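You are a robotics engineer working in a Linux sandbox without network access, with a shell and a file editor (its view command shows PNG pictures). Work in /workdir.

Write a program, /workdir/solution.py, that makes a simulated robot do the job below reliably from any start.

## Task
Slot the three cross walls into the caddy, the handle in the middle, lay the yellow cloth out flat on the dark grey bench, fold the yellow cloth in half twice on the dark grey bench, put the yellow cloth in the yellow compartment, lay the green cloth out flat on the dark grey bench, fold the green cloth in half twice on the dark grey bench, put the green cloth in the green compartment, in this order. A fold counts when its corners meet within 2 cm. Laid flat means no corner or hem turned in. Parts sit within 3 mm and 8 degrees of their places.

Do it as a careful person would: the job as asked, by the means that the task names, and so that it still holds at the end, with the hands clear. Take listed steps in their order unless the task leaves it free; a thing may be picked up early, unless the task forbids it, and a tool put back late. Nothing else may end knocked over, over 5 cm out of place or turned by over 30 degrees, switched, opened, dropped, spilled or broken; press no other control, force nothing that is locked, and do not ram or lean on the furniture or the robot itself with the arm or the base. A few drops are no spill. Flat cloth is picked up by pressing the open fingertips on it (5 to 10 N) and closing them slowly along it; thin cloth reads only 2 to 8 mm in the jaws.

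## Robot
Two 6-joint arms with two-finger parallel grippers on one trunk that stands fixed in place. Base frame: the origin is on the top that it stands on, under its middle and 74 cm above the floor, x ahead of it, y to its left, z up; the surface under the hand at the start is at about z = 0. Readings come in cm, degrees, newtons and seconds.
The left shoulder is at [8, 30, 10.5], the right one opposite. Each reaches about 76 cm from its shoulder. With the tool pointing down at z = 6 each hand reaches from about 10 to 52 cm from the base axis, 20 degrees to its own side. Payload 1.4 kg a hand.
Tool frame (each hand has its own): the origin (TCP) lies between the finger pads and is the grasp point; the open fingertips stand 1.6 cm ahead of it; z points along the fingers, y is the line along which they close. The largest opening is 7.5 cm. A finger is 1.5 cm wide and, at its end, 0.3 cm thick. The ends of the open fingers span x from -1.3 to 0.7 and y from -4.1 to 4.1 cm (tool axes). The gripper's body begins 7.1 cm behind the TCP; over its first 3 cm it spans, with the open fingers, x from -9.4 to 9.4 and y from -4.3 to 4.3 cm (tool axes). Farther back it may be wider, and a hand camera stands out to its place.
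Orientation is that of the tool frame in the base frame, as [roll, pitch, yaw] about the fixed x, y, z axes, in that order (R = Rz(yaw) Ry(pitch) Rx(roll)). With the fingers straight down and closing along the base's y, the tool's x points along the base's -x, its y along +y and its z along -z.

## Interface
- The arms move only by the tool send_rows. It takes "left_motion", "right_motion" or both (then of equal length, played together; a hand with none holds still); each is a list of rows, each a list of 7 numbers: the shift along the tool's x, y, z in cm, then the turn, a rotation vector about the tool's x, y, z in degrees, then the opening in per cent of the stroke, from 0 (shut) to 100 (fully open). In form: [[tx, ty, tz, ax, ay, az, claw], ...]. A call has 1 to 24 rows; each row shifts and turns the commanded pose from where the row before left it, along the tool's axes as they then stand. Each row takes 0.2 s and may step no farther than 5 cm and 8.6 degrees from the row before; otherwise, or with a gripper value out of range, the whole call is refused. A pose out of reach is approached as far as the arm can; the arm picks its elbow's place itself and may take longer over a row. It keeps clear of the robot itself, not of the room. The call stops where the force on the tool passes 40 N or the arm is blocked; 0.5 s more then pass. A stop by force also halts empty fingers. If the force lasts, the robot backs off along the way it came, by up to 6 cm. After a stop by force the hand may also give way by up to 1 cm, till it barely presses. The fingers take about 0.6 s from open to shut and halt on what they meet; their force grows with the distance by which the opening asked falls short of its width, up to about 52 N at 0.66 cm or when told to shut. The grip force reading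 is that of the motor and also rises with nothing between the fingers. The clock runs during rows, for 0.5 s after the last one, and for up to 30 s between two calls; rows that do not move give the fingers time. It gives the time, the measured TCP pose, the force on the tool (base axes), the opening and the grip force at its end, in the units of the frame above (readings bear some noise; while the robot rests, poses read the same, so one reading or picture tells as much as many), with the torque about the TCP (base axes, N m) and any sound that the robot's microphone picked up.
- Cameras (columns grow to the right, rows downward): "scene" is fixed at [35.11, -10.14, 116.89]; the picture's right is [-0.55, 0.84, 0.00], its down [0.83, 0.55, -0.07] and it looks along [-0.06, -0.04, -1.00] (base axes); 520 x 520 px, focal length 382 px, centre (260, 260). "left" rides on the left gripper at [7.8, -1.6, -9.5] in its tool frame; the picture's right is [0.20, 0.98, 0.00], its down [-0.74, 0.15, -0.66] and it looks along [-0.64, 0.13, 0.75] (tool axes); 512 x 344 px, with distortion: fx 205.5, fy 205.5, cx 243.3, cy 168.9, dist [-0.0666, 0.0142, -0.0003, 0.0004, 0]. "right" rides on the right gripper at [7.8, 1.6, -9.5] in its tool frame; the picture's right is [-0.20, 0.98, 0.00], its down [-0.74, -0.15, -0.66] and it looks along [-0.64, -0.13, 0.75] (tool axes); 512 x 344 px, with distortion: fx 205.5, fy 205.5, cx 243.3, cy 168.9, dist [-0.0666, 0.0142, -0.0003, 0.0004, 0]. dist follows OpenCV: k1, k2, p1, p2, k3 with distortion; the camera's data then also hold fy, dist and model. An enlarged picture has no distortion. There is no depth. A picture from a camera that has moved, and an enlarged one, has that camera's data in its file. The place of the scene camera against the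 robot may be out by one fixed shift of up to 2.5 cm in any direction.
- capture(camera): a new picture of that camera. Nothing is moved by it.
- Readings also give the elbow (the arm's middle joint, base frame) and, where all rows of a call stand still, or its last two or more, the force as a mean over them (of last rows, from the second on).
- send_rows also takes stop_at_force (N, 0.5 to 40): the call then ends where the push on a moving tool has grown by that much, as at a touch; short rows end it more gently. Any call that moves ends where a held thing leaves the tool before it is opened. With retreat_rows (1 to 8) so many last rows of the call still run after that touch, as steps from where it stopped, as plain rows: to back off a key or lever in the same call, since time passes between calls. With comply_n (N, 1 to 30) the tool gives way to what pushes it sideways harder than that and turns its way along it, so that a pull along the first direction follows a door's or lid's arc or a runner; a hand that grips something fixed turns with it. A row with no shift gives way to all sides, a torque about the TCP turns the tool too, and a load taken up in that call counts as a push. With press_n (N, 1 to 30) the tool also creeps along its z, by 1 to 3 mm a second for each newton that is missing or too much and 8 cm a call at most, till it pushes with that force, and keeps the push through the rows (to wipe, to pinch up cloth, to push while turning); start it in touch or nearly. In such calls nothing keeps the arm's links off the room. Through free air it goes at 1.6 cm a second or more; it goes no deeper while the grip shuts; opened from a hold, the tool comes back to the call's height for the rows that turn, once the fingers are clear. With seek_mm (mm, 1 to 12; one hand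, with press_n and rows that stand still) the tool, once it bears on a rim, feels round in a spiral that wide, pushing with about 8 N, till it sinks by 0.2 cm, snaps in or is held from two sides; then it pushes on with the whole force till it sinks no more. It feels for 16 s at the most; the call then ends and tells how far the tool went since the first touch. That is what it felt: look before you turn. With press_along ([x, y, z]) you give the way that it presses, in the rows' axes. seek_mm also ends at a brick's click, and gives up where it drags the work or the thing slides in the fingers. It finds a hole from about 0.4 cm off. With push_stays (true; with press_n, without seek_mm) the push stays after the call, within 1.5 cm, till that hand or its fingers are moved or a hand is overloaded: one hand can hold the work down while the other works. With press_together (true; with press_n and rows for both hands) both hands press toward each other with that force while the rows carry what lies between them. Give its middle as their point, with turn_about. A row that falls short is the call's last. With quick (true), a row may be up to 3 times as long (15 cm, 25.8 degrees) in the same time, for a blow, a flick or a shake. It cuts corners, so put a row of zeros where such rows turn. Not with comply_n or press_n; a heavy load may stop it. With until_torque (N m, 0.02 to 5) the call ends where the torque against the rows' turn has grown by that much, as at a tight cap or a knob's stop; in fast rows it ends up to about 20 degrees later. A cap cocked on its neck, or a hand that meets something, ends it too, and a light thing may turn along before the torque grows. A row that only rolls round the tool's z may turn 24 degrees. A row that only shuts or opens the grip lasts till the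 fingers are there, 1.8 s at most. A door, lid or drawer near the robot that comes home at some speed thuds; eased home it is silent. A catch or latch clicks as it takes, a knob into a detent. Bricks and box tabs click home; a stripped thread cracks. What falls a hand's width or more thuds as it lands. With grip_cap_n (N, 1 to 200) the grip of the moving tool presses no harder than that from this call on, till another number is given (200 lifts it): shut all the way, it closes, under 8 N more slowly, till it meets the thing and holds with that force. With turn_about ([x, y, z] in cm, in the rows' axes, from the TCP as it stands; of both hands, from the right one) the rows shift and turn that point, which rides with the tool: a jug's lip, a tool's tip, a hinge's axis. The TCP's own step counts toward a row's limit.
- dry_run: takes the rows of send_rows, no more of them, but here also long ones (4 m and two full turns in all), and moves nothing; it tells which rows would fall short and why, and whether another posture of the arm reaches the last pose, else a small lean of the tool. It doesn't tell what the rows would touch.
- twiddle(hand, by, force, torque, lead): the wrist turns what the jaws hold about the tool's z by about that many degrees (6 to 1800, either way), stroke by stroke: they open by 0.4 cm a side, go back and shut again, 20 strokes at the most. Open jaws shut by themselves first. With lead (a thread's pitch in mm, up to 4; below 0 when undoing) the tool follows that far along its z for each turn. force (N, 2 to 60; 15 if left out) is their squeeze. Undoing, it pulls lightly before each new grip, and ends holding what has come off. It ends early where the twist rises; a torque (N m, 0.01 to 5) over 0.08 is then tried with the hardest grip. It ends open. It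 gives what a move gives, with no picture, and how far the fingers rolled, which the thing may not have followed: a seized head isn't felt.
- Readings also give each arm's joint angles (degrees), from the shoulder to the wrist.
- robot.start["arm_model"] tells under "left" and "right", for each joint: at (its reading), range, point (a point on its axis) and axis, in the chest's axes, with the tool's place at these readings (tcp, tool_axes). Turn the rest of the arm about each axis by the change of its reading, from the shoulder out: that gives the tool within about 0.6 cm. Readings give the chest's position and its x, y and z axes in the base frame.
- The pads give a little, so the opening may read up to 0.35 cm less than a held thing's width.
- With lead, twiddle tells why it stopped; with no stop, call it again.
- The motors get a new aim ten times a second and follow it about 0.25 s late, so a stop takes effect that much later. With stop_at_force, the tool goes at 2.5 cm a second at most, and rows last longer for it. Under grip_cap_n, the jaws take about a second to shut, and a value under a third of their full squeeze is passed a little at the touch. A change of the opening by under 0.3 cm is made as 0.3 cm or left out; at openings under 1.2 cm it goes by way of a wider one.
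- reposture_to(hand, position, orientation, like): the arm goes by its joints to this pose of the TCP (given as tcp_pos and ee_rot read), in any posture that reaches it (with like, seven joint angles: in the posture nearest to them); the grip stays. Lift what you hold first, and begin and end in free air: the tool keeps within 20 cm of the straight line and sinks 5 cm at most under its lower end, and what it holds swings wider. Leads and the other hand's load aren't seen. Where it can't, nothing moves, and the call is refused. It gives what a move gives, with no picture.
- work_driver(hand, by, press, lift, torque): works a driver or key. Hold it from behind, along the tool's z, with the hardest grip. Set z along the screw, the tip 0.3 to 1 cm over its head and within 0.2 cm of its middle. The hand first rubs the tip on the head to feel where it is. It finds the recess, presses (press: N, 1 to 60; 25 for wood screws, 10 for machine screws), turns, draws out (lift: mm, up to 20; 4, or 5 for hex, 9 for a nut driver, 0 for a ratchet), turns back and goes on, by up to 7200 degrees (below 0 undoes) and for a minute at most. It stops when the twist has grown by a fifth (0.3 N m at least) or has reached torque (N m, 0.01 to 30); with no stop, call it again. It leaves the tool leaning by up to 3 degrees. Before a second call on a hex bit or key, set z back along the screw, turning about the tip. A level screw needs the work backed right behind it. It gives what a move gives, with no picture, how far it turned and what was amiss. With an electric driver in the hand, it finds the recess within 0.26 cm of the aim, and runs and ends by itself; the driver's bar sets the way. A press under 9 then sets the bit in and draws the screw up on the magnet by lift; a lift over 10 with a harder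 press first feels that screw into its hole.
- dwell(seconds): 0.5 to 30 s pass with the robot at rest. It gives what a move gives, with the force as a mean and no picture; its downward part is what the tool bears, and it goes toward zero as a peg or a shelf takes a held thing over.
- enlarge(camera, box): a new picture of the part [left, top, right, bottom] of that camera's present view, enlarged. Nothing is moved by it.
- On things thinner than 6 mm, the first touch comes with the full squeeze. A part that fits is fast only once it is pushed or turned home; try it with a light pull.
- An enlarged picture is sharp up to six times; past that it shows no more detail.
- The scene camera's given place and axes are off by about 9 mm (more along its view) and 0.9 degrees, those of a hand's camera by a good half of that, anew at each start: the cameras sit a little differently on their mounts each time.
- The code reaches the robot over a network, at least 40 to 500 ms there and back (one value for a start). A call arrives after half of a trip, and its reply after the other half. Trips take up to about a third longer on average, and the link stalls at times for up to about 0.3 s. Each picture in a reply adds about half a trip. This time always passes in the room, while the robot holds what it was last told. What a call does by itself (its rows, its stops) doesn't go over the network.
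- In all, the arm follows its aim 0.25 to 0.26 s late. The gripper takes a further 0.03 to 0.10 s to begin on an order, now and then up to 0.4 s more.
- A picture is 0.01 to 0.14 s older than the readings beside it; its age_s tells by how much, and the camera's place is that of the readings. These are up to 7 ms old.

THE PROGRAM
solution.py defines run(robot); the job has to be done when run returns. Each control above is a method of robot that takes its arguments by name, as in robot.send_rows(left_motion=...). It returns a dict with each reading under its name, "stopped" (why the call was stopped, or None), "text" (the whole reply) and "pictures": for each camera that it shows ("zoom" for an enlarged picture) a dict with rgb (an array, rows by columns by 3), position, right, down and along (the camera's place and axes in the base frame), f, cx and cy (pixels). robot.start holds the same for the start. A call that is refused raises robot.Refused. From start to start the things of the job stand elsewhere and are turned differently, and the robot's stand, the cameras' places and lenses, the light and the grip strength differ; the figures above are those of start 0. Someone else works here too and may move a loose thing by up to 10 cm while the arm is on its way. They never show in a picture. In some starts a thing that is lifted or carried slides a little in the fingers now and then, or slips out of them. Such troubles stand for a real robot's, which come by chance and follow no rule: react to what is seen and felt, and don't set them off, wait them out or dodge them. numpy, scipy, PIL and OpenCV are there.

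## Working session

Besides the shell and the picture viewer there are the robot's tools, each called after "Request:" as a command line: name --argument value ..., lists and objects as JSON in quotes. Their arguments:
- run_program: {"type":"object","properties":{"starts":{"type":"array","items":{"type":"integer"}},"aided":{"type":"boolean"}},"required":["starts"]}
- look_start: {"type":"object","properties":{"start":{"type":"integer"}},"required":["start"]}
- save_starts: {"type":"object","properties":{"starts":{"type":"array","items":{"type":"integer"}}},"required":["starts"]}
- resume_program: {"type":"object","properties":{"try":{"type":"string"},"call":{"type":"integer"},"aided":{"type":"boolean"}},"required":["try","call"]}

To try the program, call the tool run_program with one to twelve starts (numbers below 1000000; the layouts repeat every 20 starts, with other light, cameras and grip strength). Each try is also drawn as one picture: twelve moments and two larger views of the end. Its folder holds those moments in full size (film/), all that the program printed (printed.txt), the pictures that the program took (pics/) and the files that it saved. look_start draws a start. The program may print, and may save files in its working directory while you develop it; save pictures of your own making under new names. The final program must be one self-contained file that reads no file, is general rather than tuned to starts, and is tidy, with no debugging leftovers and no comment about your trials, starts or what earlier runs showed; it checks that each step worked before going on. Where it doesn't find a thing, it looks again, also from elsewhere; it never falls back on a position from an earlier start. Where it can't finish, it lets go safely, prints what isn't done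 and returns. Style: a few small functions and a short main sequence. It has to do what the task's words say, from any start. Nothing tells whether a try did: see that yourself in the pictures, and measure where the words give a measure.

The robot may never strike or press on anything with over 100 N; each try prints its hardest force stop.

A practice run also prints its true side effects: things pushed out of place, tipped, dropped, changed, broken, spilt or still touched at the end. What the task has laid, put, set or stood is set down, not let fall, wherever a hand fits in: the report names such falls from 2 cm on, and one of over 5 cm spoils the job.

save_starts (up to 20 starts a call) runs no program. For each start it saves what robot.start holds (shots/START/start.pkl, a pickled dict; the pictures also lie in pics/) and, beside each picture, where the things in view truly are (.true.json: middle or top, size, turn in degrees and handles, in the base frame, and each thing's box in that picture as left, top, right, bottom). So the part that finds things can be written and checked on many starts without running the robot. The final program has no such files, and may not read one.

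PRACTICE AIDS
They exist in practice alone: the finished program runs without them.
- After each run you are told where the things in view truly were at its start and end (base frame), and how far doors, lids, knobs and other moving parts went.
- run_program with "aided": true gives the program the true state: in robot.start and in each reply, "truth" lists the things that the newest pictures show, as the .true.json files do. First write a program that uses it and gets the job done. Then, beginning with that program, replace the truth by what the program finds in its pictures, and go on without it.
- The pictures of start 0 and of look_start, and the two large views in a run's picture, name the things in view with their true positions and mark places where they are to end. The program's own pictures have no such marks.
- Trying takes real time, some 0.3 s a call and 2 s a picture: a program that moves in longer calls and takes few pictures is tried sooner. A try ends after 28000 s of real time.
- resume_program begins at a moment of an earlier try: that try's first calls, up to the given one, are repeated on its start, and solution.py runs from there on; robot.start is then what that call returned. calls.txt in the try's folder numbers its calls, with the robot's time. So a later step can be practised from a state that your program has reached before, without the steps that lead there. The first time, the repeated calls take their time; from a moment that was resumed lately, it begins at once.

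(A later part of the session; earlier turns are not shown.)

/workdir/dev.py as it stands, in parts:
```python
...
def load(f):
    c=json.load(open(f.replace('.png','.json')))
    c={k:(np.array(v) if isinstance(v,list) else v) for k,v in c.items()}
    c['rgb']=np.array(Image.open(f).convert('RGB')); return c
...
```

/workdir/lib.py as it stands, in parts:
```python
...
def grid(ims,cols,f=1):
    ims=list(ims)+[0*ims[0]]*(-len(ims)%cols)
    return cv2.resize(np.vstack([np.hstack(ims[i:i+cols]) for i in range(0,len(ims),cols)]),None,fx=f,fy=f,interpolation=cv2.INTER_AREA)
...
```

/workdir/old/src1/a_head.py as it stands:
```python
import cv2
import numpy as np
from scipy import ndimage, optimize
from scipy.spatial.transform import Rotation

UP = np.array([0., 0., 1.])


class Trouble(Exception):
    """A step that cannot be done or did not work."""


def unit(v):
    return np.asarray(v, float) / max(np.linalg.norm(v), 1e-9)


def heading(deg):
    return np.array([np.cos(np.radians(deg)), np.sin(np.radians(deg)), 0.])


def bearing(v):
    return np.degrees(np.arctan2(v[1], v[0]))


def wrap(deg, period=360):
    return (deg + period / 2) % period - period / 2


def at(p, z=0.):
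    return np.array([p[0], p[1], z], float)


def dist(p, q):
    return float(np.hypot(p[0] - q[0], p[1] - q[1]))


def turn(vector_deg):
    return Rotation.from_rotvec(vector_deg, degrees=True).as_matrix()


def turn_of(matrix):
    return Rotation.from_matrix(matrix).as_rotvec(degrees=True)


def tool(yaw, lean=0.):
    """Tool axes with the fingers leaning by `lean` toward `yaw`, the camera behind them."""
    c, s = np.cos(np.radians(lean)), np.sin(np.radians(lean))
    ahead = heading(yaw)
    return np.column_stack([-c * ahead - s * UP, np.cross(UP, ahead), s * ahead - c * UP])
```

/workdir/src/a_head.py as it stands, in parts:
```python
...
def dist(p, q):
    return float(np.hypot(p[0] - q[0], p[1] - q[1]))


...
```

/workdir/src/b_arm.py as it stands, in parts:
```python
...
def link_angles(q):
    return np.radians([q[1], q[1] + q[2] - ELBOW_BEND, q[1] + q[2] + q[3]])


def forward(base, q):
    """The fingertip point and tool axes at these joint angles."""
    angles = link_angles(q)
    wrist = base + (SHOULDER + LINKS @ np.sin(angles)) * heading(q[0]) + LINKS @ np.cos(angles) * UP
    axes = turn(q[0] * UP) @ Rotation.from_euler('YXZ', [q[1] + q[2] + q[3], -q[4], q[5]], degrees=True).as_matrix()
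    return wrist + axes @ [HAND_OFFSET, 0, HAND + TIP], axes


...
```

```bash
cd /workdir; cat > t14.py <<'E'
from lib import *
import matplotlib; matplotlib.use('Agg'); import matplotlib.pyplot as plt
fig,ax=plt.subplots(6,6,figsize=(17,11))
r=0
for n in (0,2,8):
  D=pickle.load(open(f'runs/016_start{n}/lag.pkl','rb'))
  for h in ('left','right'):
    d=[x for x in D if x[0]==h]; m=np.array([x[1] for x in d]); s=np.array([x[2] for x in d]); lag=np.array([x[3]-x[4] for x in d]); q=np.array([x[4] for x in d])
    base=np.array([6,30 if h=='left' else -30,10.5]); S=np.array([np.sin(link_angles(x)) for x in q]); P=[forward(base,x) for x in q]
    hand=np.array([dist(p-9*a[:,2],base)-2 for p,a in P])
    G=np.c_[hand,hand,hand-26.4*S[:,0],hand-26.4*S[:,0]-25.2*S[:,1],q[:,4],q[:,5]]
    for j in range(6):
        for mm,c in ((0,'b'),(1,'r'),(2,'g')):
            for sg,mk in ((1,'^'),(-1,'v')):
                k=(m==mm)&(s[:,j]==sg); ax[r,j].plot(G[k,j],lag[k,j],c+mk,ms=4)
        ax[r,j].grid(); ax[r,j].set_ylim(-1.8,1.8)
    r+=1
plt.tight_layout(); plt.savefig('v/m.png',dpi=80)
E
python3 t14.py
```

```text
Traceback (most recent call last):
  File "/workdir/t14.py", line 2, in <module>
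    import matplotlib; matplotlib.use('Agg'); import matplotlib.pyplot as plt
    ^^^^^^^^^^^^^^^^^
ModuleNotFoundError: No module named 'matplotlib'
```

View /workdir/v/m.png

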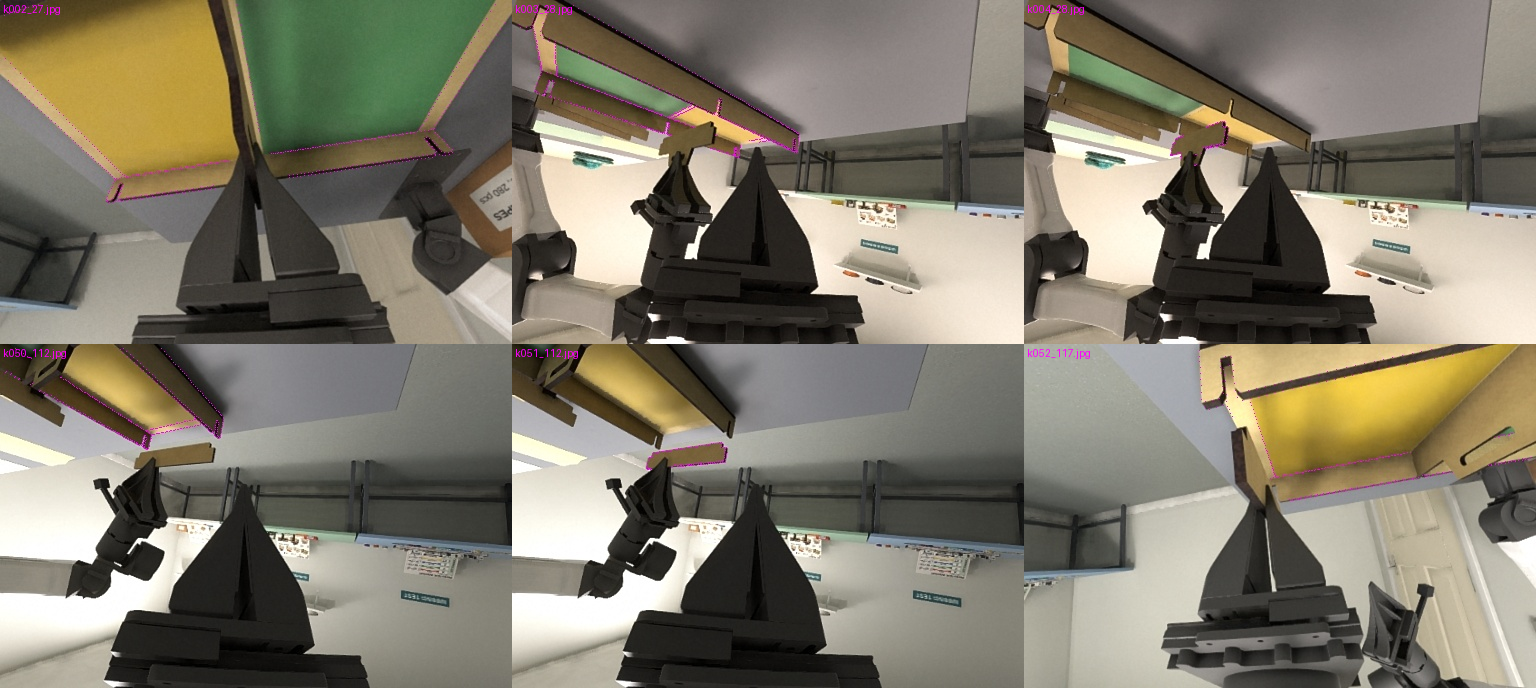

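```bash
cd /workdir; ls; wc -l src/*; cat mk.sh; cat src/a_head.py src/b_arm.py
```

```text
calfit.pkl
dev.py
e1.py
e10.py
e2.py
e3.py
e4.py
e5.py
e6.py
e7.py
e8.py
e9.py
ed.py
kin.py
last.sh
lg.sh
lib.py
lib0.py
mk.sh
mock.py
mont.py
old
pics
runs
shots
solution.py
src
start0
t1.py
t10.py
t11.py
t12.py
t13.py
t14.py
t2.py
t3.py
t4.py
t5.py
t6.py
t7.py
t8.py
t9.py
v
   97 src/a_head.py
  203 src/b_arm.py
   95 src/c_view.py
  231 src/d_fit.py
   67 src/e_calibrate.py
   76 src/f_cell.py
  137 src/g_walls.py
  183 src/h_cloth.py
   51 src/z_dev.py
 1140 total
cd /workdir; cat src/[a-y]_*.py src/z_dev.py $1 > solution.py
"""Slot the cross walls into the caddy, then fold both cloths twice and put each in its compartment.

Lengths are in cm and angles in degrees, in the robot's base frame.
"""
import copy
import itertools

import cv2
import numpy as np
from scipy import ndimage, optimize
from scipy.spatial.transform import Rotation

X, Y, UP = np.eye(3)


class Trouble(Exception):
    """A step that cannot be done or did not work."""


class Stopped(Trouble):
    """A move that the robot cut short."""


class Lost(Trouble):
    """A thing that is not where it was thought to be."""


class Slipped(Stopped):
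    """A held thing left the fingers."""


def unit(v):
    return np.asarray(v, float) / max(np.linalg.norm(v), 1e-9)


def heading(deg):
    return np.array([np.cos(np.radians(deg)), np.sin(np.radians(deg)), 0.])


def bearing(v):
    return np.degrees(np.arctan2(v[1], v[0]))


def wrap(deg, period=360):
    return (deg + period / 2) % period - period / 2


def at(p, z=0.):
    return np.array([p[0], p[1], z], float)


def dist(p, q):
    return float(np.hypot(p[0] - q[0], p[1] - q[1]))


def turn(vector):
    return Rotation.from_rotvec(vector, degrees=True).as_matrix()


def turn_of(matrix):
    return Rotation.from_matrix(matrix).as_rotvec(degrees=True)


def tool(yaw, lean=0.):
    """Tool axes with the fingers leaning by `lean` toward `yaw`, the camera behind them."""
    c, s = np.cos(np.radians(lean)), np.sin(np.radians(lean))
    ahead = heading(yaw)
    return np.column_stack([-c * ahead - s * UP, np.cross(UP, ahead), s * ahead - c * UP])


ORIGIN = np.zeros(3), np.eye(3)


def carried(pose, start, end):
    """Where a pose (point, axes) gets to when it rides along from pose `start` to pose `end`."""
    twist = end[1] @ start[1].T
    return end[0] + twist @ (pose[0] - start[0]), twist @ pose[1]


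def raised(pose, by):
    return pose[0] + by * UP, pose[1]


class Placed:
    """Something with an `origin` and `axes`."""

    @property
    def pose(self):
        return self.origin, self.axes

    def placed(self, origin, axes):
        other = copy.copy(self)
        other.origin, other.axes = np.array(origin, float), axes
        return other

    def carried(self, start, end):
        return self.placed(*carried(self.pose, start, end))


# ---------------------------------------------------------------- arms

LINKS = np.array([26.4, 25.22, 7.4])
SHOULDER, HAND, HAND_OFFSET, TIP, STROKE, ELBOW_BEND = 2., 16.63, 4.4, 1.6, 7.5, 13.77
JOINT_LOW = np.array([-145, -88, ELBOW_BEND, -88, -88, -118])
JOINT_HIGH = np.array([145, 118, 175, 88, 88, 118])
DEAD_BAND = np.array([.35, .85, .8, .75, .8, .6])
SAG = np.array([[0, 0, 0], [.13, .08, .03], [0, .06, .02], [0, 0, .25], [0, 0, 0], [0, 0, 0]])


def link_angles(q):
    return np.radians([q[1], q[1] + q[2] - ELBOW_BEND, q[1] + q[2] + q[3]])


def forward(base, q):
    """The fingertip point and tool axes at these joint angles."""
    angles = link_angles(q)
    wrist = base + (SHOULDER + LINKS @ np.sin(angles)) * heading(q[0]) + LINKS @ np.cos(angles) * UP
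    axes = turn(q[0] * UP) @ Rotation.from_euler('YXZ', [q[1] + q[2] + q[3], -q[4], q[5]], degrees=True).as_matrix()
    return wrist + axes @ [HAND_OFFSET, 0, HAND + TIP], axes


def inverse(base, tip, axes):
    """The joint angles for a pose; a point too far away gives a straight elbow."""
    upper, fore, link = LINKS
    z, wrist = axes[:, 2], tip - axes @ [HAND_OFFSET, 0, HAND + TIP] - base
    out = unit(at(wrist))
    pitch = np.arctan2(z @ out, z[2]) % (2 * np.pi)
    a, b = wrist @ out - SHOULDER - link * np.sin(pitch), wrist[2] - link * np.cos(pitch)
    elbow = np.arccos(np.clip((a * a + b * b - upper ** 2 - fore ** 2) / (2 * upper * fore), -1, 1))
    shoulder = np.arctan2(a, b) - np.arctan2(fore * np.sin(elbow), upper + fore * np.cos(elbow))
    x = np.cos(pitch) * out - np.sin(pitch) * UP
    q = np.degrees([np.arctan2(out[1], out[0]), shoulder, elbow, pitch - shoulder - elbow,
                    np.arcsin(z[1] * out[0] - z[0] * out[1]), np.arctan2(-axes[:, 1] @ x, axes[:, 0] @ x)])
    return q + [0, 0, ELBOW_BEND, -ELBOW_BEND, 0, 0]


class Arm:
    """One arm. A pose is (fingertip point, tool axes) as it truly is, once `error` has been measured."""

    def __init__(self, robot, name):
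        self.robot, self.name, self.reply = robot, name, robot.start
        self.side = 1 if name == 'left' else -1
        self.base = np.array([6., 30. * self.side, 10.5])
        self.error = np.zeros(15)  # joint offsets, shift of the base, shift and turn of the camera
        self.opening = self.width
        self.eye = View(robot.start['pictures'][name]).carried(self.reading, ORIGIN)
        self.anchor()

    def read(self, what):
        return np.array(self.reply[f'{self.name}_{what}'])

    @property
    def width(self):
        return float(self.read('gripper_width'))

    @property
    def reading(self):
        axes = Rotation.from_euler('xyz', self.read('ee_rot'), degrees=True).as_matrix()
        return self.read('tcp_pos') + TIP * axes[:, 2], axes

    @property
    def pose(self):
        return self.true(self.reading)

    def true(self, reading):
        q = inverse(self.base, *reading)
        return forward(self.base + self.error[6:9], q + self.error[:6] + SAG @ np.sin(link_angles(q)))

    def joints(self, tip, axes):
        """What the joints read at a true pose."""
        q = inverse(self.base + self.error[6:9], tip, axes)
        return q - self.error[:6] - SAG @ np.sin(link_angles(q))

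    def margin(self, tip, axes):
        """Degrees left to the nearest joint limit."""
        q = self.joints(tip, axes)
        return min((q - JOINT_LOW).min(), (JOINT_HIGH - q).min(), q[2] - ELBOW_BEND - 10)

    def anchor(self):
        """Make the commanded pose a known one: the present pose."""
        tip, axes = self.command = self.reading
        self.aim, self.lead = self.pose, np.zeros(6)
        try:
            self.reply = self.robot.reposture_to(
                hand=self.name, position=(tip - TIP * axes[:, 2]).tolist(),
                orientation=Rotation.from_matrix(axes).as_euler('xyz', degrees=True).tolist())
        except self.robot.Refused:
            pass

    def attitude(self, tip, axes):
        """The tool's lean outward, lean sideways and roll, as seen from the arm's base."""
        local = turn([0, -180, 0]) @ turn(-bearing(tip - self.base) * UP) @ axes
        return Rotation.from_matrix(local).as_euler('YXZ', degrees=True) * [-1, 1, 1]

    def reaching(self, tip, attitude):
        """The pose with this attitude, leant farther out and rolled back where the joints need it."""
        out, side, roll = attitude
        while out < 80:
            axes = turn(bearing(tip - self.base) * UP) @ Rotation.from_euler(
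                'YXZ', [180 - out, side, roll], degrees=True).as_matrix()
            q = self.joints(tip, axes)
            if abs(q[5]) > JOINT_HIGH[5] - 2 and abs(roll) > 1:
                roll -= np.sign(roll)
            elif q[3] > JOINT_HIGH[3] - 2 or q[2] < ELBOW_BEND + 12:
                out += .5
            elif self.margin(tip, axes) > 1.9:
                return tip, axes
            else:
                break
        raise Trouble(f'the {self.name} hand cannot reach {tip.round(1)}')

    def between(self, start, end, count):
        """Poses and openings along the straight line between two stops."""
        a, b = self.attitude(*start[:2]), self.attitude(*end[:2])
        return [(*self.reaching(start[0] + t * (end[0] - start[0]), a + t * (b - a)), start[2] + t * (end[2] - start[2]))
                for t in np.arange(1, count + 1) / count]

    def row(self, q):
        """The row that takes the commanded pose to these joint readings."""
        (p, a), (r, b) = self.command, forward(self.base, np.clip(q, JOINT_LOW + .5, JOINT_HIGH - .5))
        self.command = r, b
        shift = a.T @ (r - TIP * b[:, 2] - p + TIP * a[:, 2])
        return [*shift.tolist(), *turn_of(a.T @ b).tolist(), float(np.clip(100 * self.opening / STROKE, 0, 100))]

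    def rows(self, poses):
        """Rows through the poses; each joint is led by its dead band in the way it turns."""
        rows, last = [], self.joints(*self.aim)
        for tip, axes, self.opening in poses:
            q = self.joints(tip, axes)
            self.lead = self.lead + np.clip(np.clip(self.lead + 8 * (q - last), -DEAD_BAND, DEAD_BAND) - self.lead, -.9, .9)
            rows.append(self.row(q + self.lead))
            last, self.aim = q, (tip, axes)
        return rows

    def move(self, *stops, **how):
        drive({self: stops}, **how)

    def route(self, tip, axes, height, opening=None):
        """Stops that lead up to `height`, round the arm's base and down to the pose."""
        start = self.aim[0]
        ends = np.array([[dist(p, self.base), bearing(p - self.base), *self.attitude(p, a)]
                         for p, a in (self.aim, (tip, axes))])
        stops = [(at(start, max(start[2], height)),)]
        for t in (1 / 3, 2 / 3, 1):
            radius, angle, *attitude = ends[0] + t * (ends[1] - ends[0])
            z = max(height, start[2] + t * (tip[2] - start[2]))
            stops.append((*self.reaching(at(self.base + radius * heading(angle), z), attitude), opening))
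        return stops + [(tip, axes)]


def send(rows, **options):
    """Play rows for one arm or both; a stop leaves the commanded pose unknown, so it is set anew."""
    arms = list(rows)
    for i in range(0, len(rows[arms[0]]), 24):
        reply = arms[0].robot.send_rows(**{a.name + '_motion': rows[a][i:i + 24] for a in arms}, **options)
        for arm in arms:
            arm.reply = reply
        if reply['stopped'] or 'out of reach' in reply['text']:
            for arm in arms:
                arm.opening = rows[arm][i][6] * STROKE / 100
                arm.anchor()
            why = str(reply['stopped'] or 'a pose was out of reach')
            raise (Slipped if 'left the tool' in why else Stopped)(why)


def drive(plans, step=3.4, spin=6., grip=2.5, **options):
    """Move arms together through stops (tip, axes, opening); None keeps what was before."""
    paths = {arm: [(*arm.aim, arm.opening)] for arm in plans}
    for stops in itertools.zip_longest(*plans.values(), fillvalue=()):
        ends = {arm: tuple(old if new is None else new for old, new in zip(paths[arm][-1], (*stop, None, None, None)))
                for arm, stop in zip(plans, stops)}
        count = 1
        while True:
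            legs = {arm: arm.between(paths[arm][-1], ends[arm], count) for arm in plans}
            need = max(max(np.linalg.norm(b[0] - a[0]) / step, np.linalg.norm(turn_of(a[1].T @ b[1])) / spin,
                           abs(b[2] - a[2]) / grip)
                       for arm in plans for a, b in zip(paths[arm][-1:] + legs[arm], legs[arm]))
            if need <= 1.001 or count > 150:
                break
            count = int(np.ceil(count * need - .001))
        for arm in plans:
            paths[arm] += legs[arm]
    send({arm: arm.rows(paths[arm][1:]) for arm in plans}, **options)


def settle(*arms, within=.15, tries=3):
    """Work the arms, in free air, up to the poses they were aimed at."""
    for _ in range(tries):
        rows = {}
        for arm in arms:
            off, twist = arm.aim[0] - arm.pose[0], turn_of(arm.aim[1] @ arm.pose[1].T)
            if np.linalg.norm(off) < within and np.linalg.norm(twist) < 4 * within:
                continue
            goal, now, start = arm.joints(*arm.aim), arm.joints(*arm.pose), inverse(arm.base, *arm.command)
            lag, way = start - now, np.sign(goal - now)
            arm.lead = np.where(abs(goal - now) > .12, way * np.clip(way * lag, DEAD_BAND, 2.5 * DEAD_BAND), .5 * lag)
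            rows[arm] = [arm.row(start + t * (goal + arm.lead - start)) for t in (.5, 1, 1)]
        if not rows:
            return
        send(rows)
```

```bash
cd /workdir; cat src/c_view.py src/d_fit.py
```

```text
# ---------------------------------------------------------------- cameras


class View(Placed):
    """A picture and its camera."""

    def __init__(self, picture):
        self.rgb = np.ascontiguousarray(picture['rgb'], np.uint8)
        self.origin = np.array(picture['position'], float)
        self.axes = Rotation.from_matrix(np.column_stack([picture[k] for k in ('right', 'down', 'along')])).as_matrix()
        self.focal = np.array([picture['f'], picture.get('fy', picture['f'])], float)
        self.centre = np.array([picture['cx'], picture['cy']], float) - .5
        self.lens = np.array(picture.get('dist', np.zeros(5)), float)
        self.size = np.array(self.rgb.shape[1::-1])

    def bend(self, q):
        """Lens distortion of normalised picture points."""
        k1, k2, p1, p2, k3 = self.lens
        x, y = q[..., 0], q[..., 1]
        r = np.minimum(x * x + y * y, 4)
        return np.stack([x * k + 2 * p1 * x * y + p2 * (r + 2 * x * x), y * k + p1 * (r + 2 * y * y) + 2 * p2 * x * y], -1)

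    def pixels(self, points):
        local = (np.asarray(points) - self.origin) @ self.axes
        return self.centre + self.focal * self.bend(local[..., :2] / np.maximum(local[..., 2:], 1e-3))

    def rays(self, pixels):
        goal = q = (np.asarray(pixels) - self.centre) / self.focal
        for _ in range(12):
            q = q + goal - self.bend(q)
        return np.concatenate([q, np.ones_like(q[..., :1])], -1) @ self.axes.T

    def ground(self, pixels, z=0.):
        rays = self.rays(pixels)
        return self.origin + rays * (z - self.origin[2]) / rays[..., 2:]

    def holds(self, pixels, border=1):
        return ((pixels >= border) & (pixels <= self.size - 1 - border)).all(-1)

    def sample(self, points, image=None):
        """The colours (or the values of `image`) seen at a two-dimensional array of points."""
        pixels = np.clip(self.pixels(points), -9, 9999).astype(np.float32)
        return cv2.remap(self.rgb if image is None else image, pixels[..., 0], pixels[..., 1], cv2.INTER_LINEAR)


def true_eye(arm):
    """The hand's camera as it truly sits on the tool."""
    return arm.eye.carried(ORIGIN, (arm.error[9:12], turn(arm.error[12:])))


def reading_of(arm, view):
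    """What the arm read when its camera took this picture."""
    return carried(ORIGIN, arm.eye.pose, view.pose)


def mounted(arm, view):
    """A hand camera's picture, with the camera where it truly was."""
    return view.placed(*true_eye(arm).carried(ORIGIN, arm.true(reading_of(arm, view))).pose)


def capture(robot, camera):
    return View(robot.capture(camera=camera)['pictures'][camera])


def enlarge(robot, camera, view, points):
    """A new picture of the part of `view` that holds the points."""
    pixels = view.pixels(points).reshape(-1, 2)
    half = np.clip((np.ptp(pixels, axis=0) / view.size).max() / 2, 1 / 12, 1 / 2) * view.size
    middle = np.clip((pixels.min(0) + pixels.max(0)) / 2, half, view.size - half)
    box = [int(round(v)) for v in (*(middle - half), *(middle + half))]
    return View(robot.enlarge(camera=camera, box=box)['pictures']['zoom'])


def look(arm):
    return mounted(arm, capture(arm.robot, arm.name))


def viewpoint(arm, points, toward, leans=(10, 25, 40), clear=0.):
    """A pose on the arm's own side from which its camera shows the points above the fingers, looking about `toward`."""
    middle, found = points.mean(0), []
    for radius, angle, height in itertools.product(range(20, 51, 5), range(-110, 111, 10), (12, 18)):
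        tip = at(arm.base + radius * heading(angle), height)
        if tip[1] * arm.side < 13 or dist(tip, (0, 0)) < 22 or min(dist(tip, p) for p in points) < clear:
            continue
        for lean, skew in itertools.product(leans, (-25, 0, 25)):
            pose = tip, tool(bearing(middle - tip) + skew, lean)
            view = arm.eye.carried(ORIGIN, pose)
            pixels, way = view.pixels(points), middle - view.origin
            shown = view.holds(pixels, 10) & (pixels[:, 1] < np.clip(abs(pixels[:, 0] - view.centre[0]) + 90, 125, 230))
            if dist(view.origin, arm.base) > 13:
                found.append((shown.mean() - abs(wrap(bearing(way) - toward)) / 60 - np.linalg.norm(way) / 100, len(found), pose))
    return next(pose for _, _, pose in sorted(found, reverse=True) if arm.margin(*pose) > 6)


# ---------------------------------------------------------------- finding the plywood parts

BENCH, WOOD, LIT_WOOD, CUT, YELLOW, GREEN, HIDDEN = range(7)
COLOURS = np.array([[120, 117, 125], [140, 110, 55], [220, 180, 105], [62, 44, 38], [220, 178, 50], [85, 145, 85], [0, 0, 0.]])
CONTRAST = np.array([[.25, .25, .25], [1, -1, 0], [.5, .5, -1]]).T
PITCH = 18.8
SEEN = .17  # the share of its edges that a picture must show of a thing


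class Body(Placed):
    """A thing made of boxes (x, y and z range, and what its x, y and z faces show)."""

    def __init__(self, boxes):
        self.boxes, (self.origin, self.axes) = boxes, ORIGIN
        spans = np.sort(np.array([box[:3] for box in boxes], float))
        self.low, self.high, self.faces = spans[..., 0], spans[..., 1], np.array([box[3] for box in boxes])

    def point(self, *local):
        return self.origin + self.axes @ np.array(local, float)

    def corners(self):
        return np.array([self.point(*p) for p in itertools.product(*zip(self.low.min(0), self.high.max(0)))])

    def gap(self, point):
        local = (point - self.origin) @ self.axes
        return np.linalg.norm(local - np.clip(local, self.low, self.high), axis=1).min()

    def cast(self, origin, rays):
        """How far each ray goes to this body, and what it meets there."""
        start, rays = (origin - self.origin) @ self.axes, (rays @ self.axes)[:, None] + 1e-9
        a, b = (self.low - start) / rays, (self.high - start) / rays
        near = np.minimum(a, b)
        depth = np.where((near.max(-1) < np.maximum(a, b).min(-1)) & (near.max(-1) > 0), near.max(-1), np.inf)
        box, each = depth.argmin(1), np.arange(len(depth))
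        return depth[each, box], self.faces[box, near[each, box].argmax(-1)]

    def edges(self, step):
        """Points along all box edges, and the edges' directions."""
        points, ways = [], []
        for low, high in zip(self.low, self.high):
            for k in range(3):
                count = int(round((high[k] - low[k]) / step))
                spans = [(low[i], high[i]) if high[i] - low[i] > .05 else (high[i],) for i in range(3)]
                spans[k] = low[k] + (np.arange(count) + .5) / max(count, 1) * (high[k] - low[k])
                grid = np.stack(np.meshgrid(*spans), -1).reshape(-1, 3)
                points.append(grid)
                ways.append(np.tile(np.eye(3)[k], (len(grid), 1)))
        return self.origin + np.concatenate(points) @ self.axes.T, np.concatenate(ways) @ self.axes.T


UPRIGHT = (CUT, WOOD, CUT)
CADDY = Body([((-20.2, 20.2), (-9.2, 9.2), (0, .5), (CUT, WOOD, LIT_WOOD)),
              ((.35, 18.5), (-9.1, 9.1), (.5, .52), (YELLOW,) * 3), ((-18.5, -.35), (-9.1, 9.1), (.5, .52), (GREEN,) * 3)]
             + [(x, (side * 9.2, side * 9.7), z, UPRIGHT) for side in (-1, 1)
                for x, z in [((-20.2, 20.2), (0, 1.5))] + [((end * a, end * b), (1.5, 4)) for end in (-1, 1)
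                                                           for a, b in ((.3, PITCH - .3), (PITCH + .3, 20.2))]])
END_WALL = Body([((-9.1, 9.1), (-.25, .25), (0, 1), UPRIGHT), ((-10.1, 10.1), (-.25, .25), (1, 3.5), UPRIGHT)])
HANDLE_WALL = Body(END_WALL.boxes + [((-3.45, 3.45), (-.25, .25), (5.3, 6.2), (HIDDEN, WOOD, CUT)),
                                     ((-4.2, 4.2), (-.25, .25), (3.5, 4.4), (HIDDEN, WOOD, CUT))]
                   + [((side * 2.6, side * 3.7), (-.25, .25), (4.4, 5.3), (HIDDEN, WOOD, HIDDEN)) for side in (-1, 1)])
REST = Body([((-5.6, 5.6), (-4.3, 4.3), (0, .5), (CUT, CUT, WOOD))]
            + [((side * 4, side * 5.6), (-4.3, 4.3), (.5, 1.5), (WOOD, WOOD, WOOD)) for side in (-1, 1)])
PLACES = {-3.2: END_WALL, 0: HANDLE_WALL, 3.2: END_WALL}


def rest_with(places):
    """The rest with walls standing at these places across it."""
    return Body(REST.boxes + [(x, np.add(y, place), np.add(z, .5), faces)
                              for place in places for x, y, z, faces in PLACES[place].boxes])


def hand_of(arm):
    """The gripper, as something that hides what is behind it."""
    half = arm.width / 2
    return Body([((back, .9), (side * (half - .1), side * (half + thick)), z, (HIDDEN,) * 3) for side in (-1, 1)
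                 for back, thick, z in ((-1.5, .9, (-2, .2)), (-2.2, 1.5, (-4.5, -2)), (-4, 2.6, (-9, -4.5)))]
                + [((-4.5, 1.5), (-5.5, 5.5), (-20, -8.5), (HIDDEN,) * 3)]).placed(*arm.pose)


def outline(view, body, others, step):
    """The edge points of `body` that show: points, pixels, normals in the picture and the change of colour there."""
    points, ways = body.edges(step)
    pixels = view.pixels(points)
    along = view.pixels(points + .05 * ways) - pixels
    normals = along[:, ::-1] * [1, -1] / (np.linalg.norm(along, axis=1, keepdims=True) + 1e-9)
    depth = (points - view.origin) @ view.axes[:, 2]
    keep = view.holds(pixels, 3) & (depth > 2)
    points, pixels, normals, depth = points[keep], pixels[keep], normals[keep], depth[keep]
    seen, near = [], []
    for side in (-.3, .3):
        rays = view.rays(pixels + side * normals)
        ranges, faces = np.array([b.cast(view.origin, rays) for b in (body, *others)]).transpose(1, 0, 2)
        near.append(ranges.min(0))
        seen.append(np.where(np.isinf(near[-1]), BENCH, faces[ranges.argmin(0), np.arange(len(rays))]).astype(int))
    keep = (seen[0] != seen[1]) & (np.maximum(*seen) < HIDDEN) & (abs(np.minimum(*near) - depth) < .25)
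    before, after = COLOURS[seen[0][keep]], COLOURS[seen[1][keep]]
    change = (after - before) @ CONTRAST / (before + after).mean(1, keepdims=True) * 2
    return points[keep], pixels[keep], normals[keep], change


def edge_strength(view, pixels, normals, change, offsets, blur):
    """How well the picture shows each expected edge at each offset along its normal."""
    image = view.rgb.astype(np.float32)
    spots = (pixels[:, None] + offsets[:, None] * normals[:, None]).astype(np.float32)
    profiles = cv2.remap(cv2.GaussianBlur(image, (0, 0), .5), spots[..., 0], spots[..., 1], cv2.INTER_CUBIC,
                         borderMode=cv2.BORDER_REPLICATE)
    spacing = offsets[1] - offsets[0]
    light = ndimage.gaussian_filter1d(profiles.mean(-1), 6 * blur / spacing, axis=1) + 10
    slope = ndimage.gaussian_filter1d(profiles, blur / spacing, axis=1, order=1) @ CONTRAST / (light[..., None] * spacing)
    size = np.linalg.norm(change, axis=1)
    match = np.einsum('nlk,nk->nl', slope, change / size[:, None])
    match -= .5 * np.sqrt(np.maximum((slope ** 2).sum(-1) - match ** 2, 0))
    return np.tanh(np.maximum(match, 0) * 2.5 * (blur + 1) / size[:, None])


def freedoms(pivot, shifts=(), turns=()):
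    """Ways in which a body may be off, one usual error each: rows of (turn in radians, shift of the base's origin)."""
    return np.array([np.r_[0, 0, 0, shift] for shift in shifts]
                    + [np.r_[np.radians(t), np.cross(pivot, np.radians(t))] for t in turns])


def fit(view, body, ways, others=(), step=.6):
    """Move `body` in the given ways till its edges lie on those in the picture; gives it and the share found."""
    rng, amounts, spread = np.random.default_rng(0), np.zeros(len(ways)), np.eye(len(ways))
    for blur in (5, 2.5, 1.2, .8, .8):
        points, pixels, normals, change = outline(view, body, others, step * (2 if blur > 2 else 1))
        if len(points) < 12:
            return body, 0.
        motion = np.cross(ways[:, None, :3], points) + ways[:, None, 3:]
        slopes = ((view.pixels(points + .01 * motion) - pixels) * normals).sum(-1) / .01
        offsets = np.arange(-24, 24.1) * blur / 2
        strength, each = edge_strength(view, pixels, normals, change, offsets, blur), np.arange(len(points))
        move = np.zeros(len(ways))
        if blur > 1:
            wide = ndimage.gaussian_filter1d(strength, 1.5, axis=1)
            wide[:, [0, -1]] = 0
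            spread = np.linalg.inv(np.eye(len(ways)) / 2 + slopes @ slopes.T / len(points) / (6 * blur) ** 2)
            for _ in range(10):
                tries = rng.multivariate_normal(move, spread, 500)
                score = wide[each, np.clip(np.rint(tries @ slopes * 2 / blur) + 24, 0, 48).astype(int)].mean(1)
                elite = tries[np.argsort(-score + .003 * ((tries + amounts) ** 2).sum(1))[:40]]
                move, spread = elite.mean(0), .8 * np.cov(elite.T) + .2 * spread
        for width in (2 * blur, 1.3 * blur, blur):
            pull = strength ** 3 * np.exp(-.5 * ((offsets - (move @ slopes)[:, None]) / (2 * width)) ** 2)
            peak = np.clip(pull.argmax(1), 3, 45)[:, None] + np.arange(-3, 4)
            mass = strength[each[:, None], peak] ** 4 + 1e-12
            found = (mass * offsets[peak]).sum(1) / mass.sum(1)
            weight = np.minimum(strength[each, peak[:, 3]] * 2, 1) ** 2 / (1 + ((found - move @ slopes) / width) ** 2) ** 2
            information = (slopes * weight) @ slopes.T / (2 * blur ** 2)
            move = np.linalg.solve(information + np.eye(len(ways)), (slopes * weight) @ found / (2 * blur ** 2) - amounts)
        amounts += move
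        twist = move @ ways
        rotation, middle = Rotation.from_rotvec(twist[:3]).as_matrix(), points.mean(0)
        body = body.placed(middle + np.cross(twist[:3], middle) + twist[3:] + rotation @ (body.origin - middle),
                           rotation @ body.axes)
    return body, float(weight.mean())


def on_bench(body, shift, turn_by, rise=0., tilt=0.):
    """The ways in which a thing that stands on the bench may seem to be off."""
    return freedoms(body.origin, np.diag([shift, shift, rise]), np.diag([tilt, tilt, turn_by]))


def upright(body):
    return body.placed(at(body.origin), turn(bearing(body.axes[:, 0]) * UP))


def tints(view):
    """How yellow, how green and how brown each pixel is, from 0 to 1."""
    r, g, b = cv2.GaussianBlur(view.rgb.astype(np.float32), (0, 0), .7).transpose(2, 0, 1)
    warm, green = (np.minimum(r, g) - b) / (np.maximum(r, g) + 20), (g - np.maximum(r, b)) / (g + 20)
    return {'yellow': np.clip((warm - .2) / .12, 0, 1) * (r > .92 * g) * (g > .68 * r),
            'green': np.clip((green - .06) / .08, 0, 1),
            'brown': np.clip(((r - b) / (r + 20) - .1) / .1, 0, 1) * (r > g)}


def ground_grid(low, high, cell, z=0.):
    x, y = np.meshgrid(np.arange(low[0], high[0], cell), np.arange(low[1], high[1], cell), indexing='ij')
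    return np.stack([x, y, np.full_like(x, z)], -1)


def within(local, half_x, half_y, middle_x=0.):
    return 1. * (abs(local[..., 0] - middle_x) < half_x) * (abs(local[..., 1]) < half_y)


def best_match(grid, maps, pattern, reach, angles):
    """The place, turn and score at which `pattern` (a weight for each map, from a thing's own x and y) fits best."""
    cell = grid[1, 0, 0] - grid[0, 0, 0]
    reach = round(reach / cell) * cell
    around, found = ground_grid((-reach, -reach), (reach + cell / 2,) * 2, cell), []
    for angle in angles:
        weights = pattern(around @ turn(angle * UP))
        score = sum(cv2.filter2D(np.float32(m), -1, np.float32(w), borderType=cv2.BORDER_CONSTANT) for m, w in zip(maps, weights))
        spot = np.unravel_index(score.argmax(), score.shape)
        found.append((score[spot] / np.maximum(weights, 0).sum(), angle, spot))
    score, angle, spot = max(found)
    return at(grid[spot]), angle, score


def spot_caddy(view):
    """The caddy's rough place, from its two coloured floors."""
    def pattern(local):
        ring = within(local, 25, 14.5) - within(local, 21.5, 11)
        return [within(local, 9, 9, side * PITCH / 2) - ring for side in (1, -1)]

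    grid, tint = ground_grid((-15, -45), (65, 45), 1, .5), tints(view)
    place, angle, score = best_match(grid, [view.sample(grid, tint[c]) for c in ('yellow', 'green')], pattern, 29, range(0, 360, 6))
    return CADDY.placed(place, turn(angle * UP)) if score > .4 else None


def spot_rest(view, caddy, walls):
    """The rest, in which walls stand at these places, or None."""
    def pattern(local):
        def footprint(extra):
            return np.max([within(local, 5.6 + extra, 4.3 + extra)]
                          + [within(local - y * Y, 10.1 + extra, .7 + extra) for y in walls], 0)
        return [footprint(0) - .7 * (footprint(4) - footprint(1.5))]

    grid, tint = ground_grid((-15, -60), (60, 15), .5, 1.5), tints(view)
    cloth = ndimage.binary_dilation(ndimage.binary_opening(view.sample(grid, tint['yellow']) > .5, np.ones((19, 19))), iterations=12)
    brown = view.sample(grid, tint['brown']) * ~cloth * (1 - within((grid - caddy.origin) @ caddy.axes, 21, 10.5))
    for _ in range(4):
        place, angle, _ = best_match(grid, [brown], pattern, 17, range(-90, 90, 5))
        rest = rest_with(walls).placed(place, turn(angle * UP))
        rest, share = fit(view, rest, on_bench(rest, 1, 5), [caddy])
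        if share > SEEN:
            return rest
        brown *= np.linalg.norm(grid - place, axis=-1) > 9
    return None
```

```bash
cd /workdir; cat src/e_calibrate.py src/f_cell.py
```

```text
# ---------------------------------------------------------------- measuring the robot's own errors

FINGER_ENDS = np.array([[.5, -3.95, 0], [.5, 3.95, 0]])
USUAL_ERROR = np.array([.3, .25, .3, 2.2, 2, 2.5, .8, .8, .25, .5, .35, .5, .35, .35, .35])


def finger_apex(image, guess):
    """The pixel of the dark fingertip that stands up near `guess` in a grey picture, or None."""
    scale, reach = 4, 30
    patch = cv2.warpAffine(image, np.c_[scale * np.eye(2), scale * (reach - guess)], (2 * scale * reach,) * 2, flags=cv2.INTER_CUBIC)
    patch = cv2.GaussianBlur(patch, (0, 0), 2)
    dark, light = np.percentile(patch[-60:], 12), np.percentile(patch[:120], 30)
    for _ in range(2):
        labels, count = ndimage.label(patch < (dark + light) / 2)
        rows, columns = np.nonzero(labels == 1 + np.argmax(np.bincount(labels[-1], minlength=count + 2)[1:]))
        if len(rows) < 500 or rows.min() < 20 or light < 1.2 * dark:
            return None
        top, middle = rows.min(), int(columns[rows < rows.min() + 5].mean())
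        light = np.median(patch[top - 16:top - 8, max(middle - 10, 0):middle + 10])
    apex = np.array([columns[rows < top + 5].mean(), top]) / scale + guess - reach
    return apex if dist(apex, guess) < 24 else None


def fingertips(arm, views):
    """The pixels of the open fingertips; blending the pictures evens out what lies behind them."""
    greys = np.float32([view.rgb.max(-1) for view in (arm.eye, *views)])
    found = [[apex for image in (greys.max(0), greys.mean(0), greys[0]) if (apex := finger_apex(image, guess)) is not None]
             for guess in arm.eye.pixels(FINGER_ENDS)]
    if not all(found):
        raise Lost(f'the {arm.name} camera does not show the fingertips')
    return np.array([np.median(apexes, axis=0) for apexes in found])


class Sighting:
    """Where one hand picture shows the caddy."""

    def __init__(self, arm, view, caddy):
        self.arm, self.view, view = arm, view, mounted(arm, view)
        body, self.share = fit(view, caddy, freedoms(view.origin, 1.8 * np.eye(3), 3 * np.eye(3)), [hand_of(arm)])
        self.seen = carried(body.pose, view.pose, ORIGIN)

    def misfit(self, caddy):
        """How far the picture is from what the arm's errors and the caddy's place predict, in usual errors."""
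        pose = self.arm.true(reading_of(self.arm, self.view))
        tip, axes = carried(pose, carried(self.seen, ORIGIN, mounted(self.arm, self.view).pose), caddy.pose)
        return np.r_[(tip - pose[0]) / .15, turn_of(axes @ pose[1].T) / .3] * (self.share > .25)


def solve_errors(arms, sightings, caddy):
    """Set the arms' errors to those that explain the sightings best; gives the caddy and each sighting's misfit."""
    tips = {arm: fingertips(arm, [s.view for s in sightings if s.arm is arm]) for arm in arms}

    def apply(x):
        for arm, error in zip(arms, x[3:].reshape(len(arms), -1)):
            arm.error = error * USUAL_ERROR
        return caddy.placed(caddy.origin + at(x), turn(x[2] * UP) @ caddy.axes)

    def misfits(x):
        body = apply(x)
        off = np.concatenate([s.misfit(body) for s in sightings]
                             + [np.ravel(true_eye(arm).pixels(FINGER_ENDS) - tips[arm]) / .4 for arm in arms])
        return np.r_[off / (1 + (off / 2) ** 2) ** .25, x[:3] / 5, x[3:]]

    caddy = apply(optimize.least_squares(misfits, np.zeros(3 + 15 * len(arms)), ftol=1e-4).x)
    return caddy, [abs(s.misfit(caddy)).max() if s.share > .25 else np.inf for s in sightings]


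class Cell:
    """The robot and what it knows of the things on the bench."""

    def __init__(self, robot):
        self.robot = robot
        self.arms = self.left, self.right = Arm(robot, 'left'), Arm(robot, 'right')
        self.scene = self.given = View(robot.start['pictures']['scene'])
        self.caddy = self.rest = None
        self.waiting, self.slotted = list(PLACES), []  # the walls in the rest and in the caddy

    def overhead(self, points=None):
        """A new picture from the scene camera, enlarged round the points."""
        view = capture(self.robot, 'scene') if points is None else enlarge(self.robot, 'scene', self.scene, points)
        return view.carried(self.given.pose, self.scene.pose)

    def stand_aside(self, right=-65., left=-5., radius=25.):
        """Draw the hands in toward these bearings from their bases."""
        drive({arm: arm.route(*arm.reaching(at(arm.base + radius * heading(angle), 14), (5, 0, 0)), 13)
               for arm, angle in zip(self.arms, (left, right))})

    def slot(self, index):
        """The wall for a slot (-1, 0 or 1) at its place."""
        wall = END_WALL if index else HANDLE_WALL
        return wall.placed(self.caddy.point(index * PITCH, 0, .5), self.caddy.axes @ turn(90 * UP))

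    def screens(self):
        """What may hide a thing from a camera."""
        return [hand_of(arm) for arm in self.arms] + [self.slot(index) for index in self.slotted]

    def locate(self, view, body, others=(), shift=1., turn_by=2.5):
        """The thing on the bench where this picture shows it."""
        found, share = fit(view, body, on_bench(body, shift, turn_by, .25, .4), [*self.screens(), *others])
        note(f'   locate share {share:.2f} moved {found.origin - body.origin} {turn_of(found.axes @ body.axes.T)}')  # dev
        keep(view, [found], self.screens() + list(others))  # dev
        if share < SEEN:
            raise Lost('a part is not where it was')
        return found

    def search(self, what, spot):
        """What `spot` finds in a scene picture, with the arms out of the way here or there."""
        for right, left in ((-65, -5), (-100, 30), (10, -5)):
            self.stand_aside(right, left)
            found = spot(self.overhead())
            if found is not None:
                return found
        raise Trouble(f'{what} was not found')

    def find_caddy(self):
        rough = self.search('the caddy', spot_caddy)
        self.caddy = upright(self.locate(self.overhead(rough.corners()), rough, turn_by=4))

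    def find_rest(self):
        self.rest = self.search('the wall rest', lambda view: spot_rest(view, self.caddy, self.waiting))


def survey(cell):
    """Measure, on the caddy, how far the arms and the cameras are off."""
    for attempt in range(3):
        rough = (attempt == 0 and spot_caddy(cell.scene)) or cell.search('the caddy', spot_caddy)
        rough, _ = fit(cell.overhead() if attempt else cell.scene, rough, on_bench(rough, 1.5, 3, 2, .6))
        seen, share = fit(cell.overhead(rough.corners()), rough, on_bench(rough, .4, 1, 1.5, .6))
        sightings = []
        for toward, lean in ((115, 15), (80, 40), (40, 10)):
            drive({arm: arm.route(*viewpoint(arm, seen.edges(6)[0], -arm.side * toward, [lean]), 13) for arm in cell.arms})
            sightings += [Sighting(arm, capture(cell.robot, arm.name), upright(seen)) for arm in cell.arms]
        cell.caddy, misfits = solve_errors(cell.arms, sightings, upright(seen))
        note(f'survey share {share:.2f} {A(*[s.share for s in sightings])} misfits {A(*misfits)} caddy {cell.caddy.origin} {turn_of(cell.caddy.axes)[2]:.2f}')  # dev
        for arm in cell.arms:
            arm.aim = arm.pose
            note(f'   {arm.name} {arm.error}')  # dev
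        if share > SEEN and sorted(misfits)[-2] < 4:
            cell.scene = cell.scene.carried(seen.pose, cell.caddy.pose)
            return
    raise Trouble('the cameras do not agree on the caddy')
```

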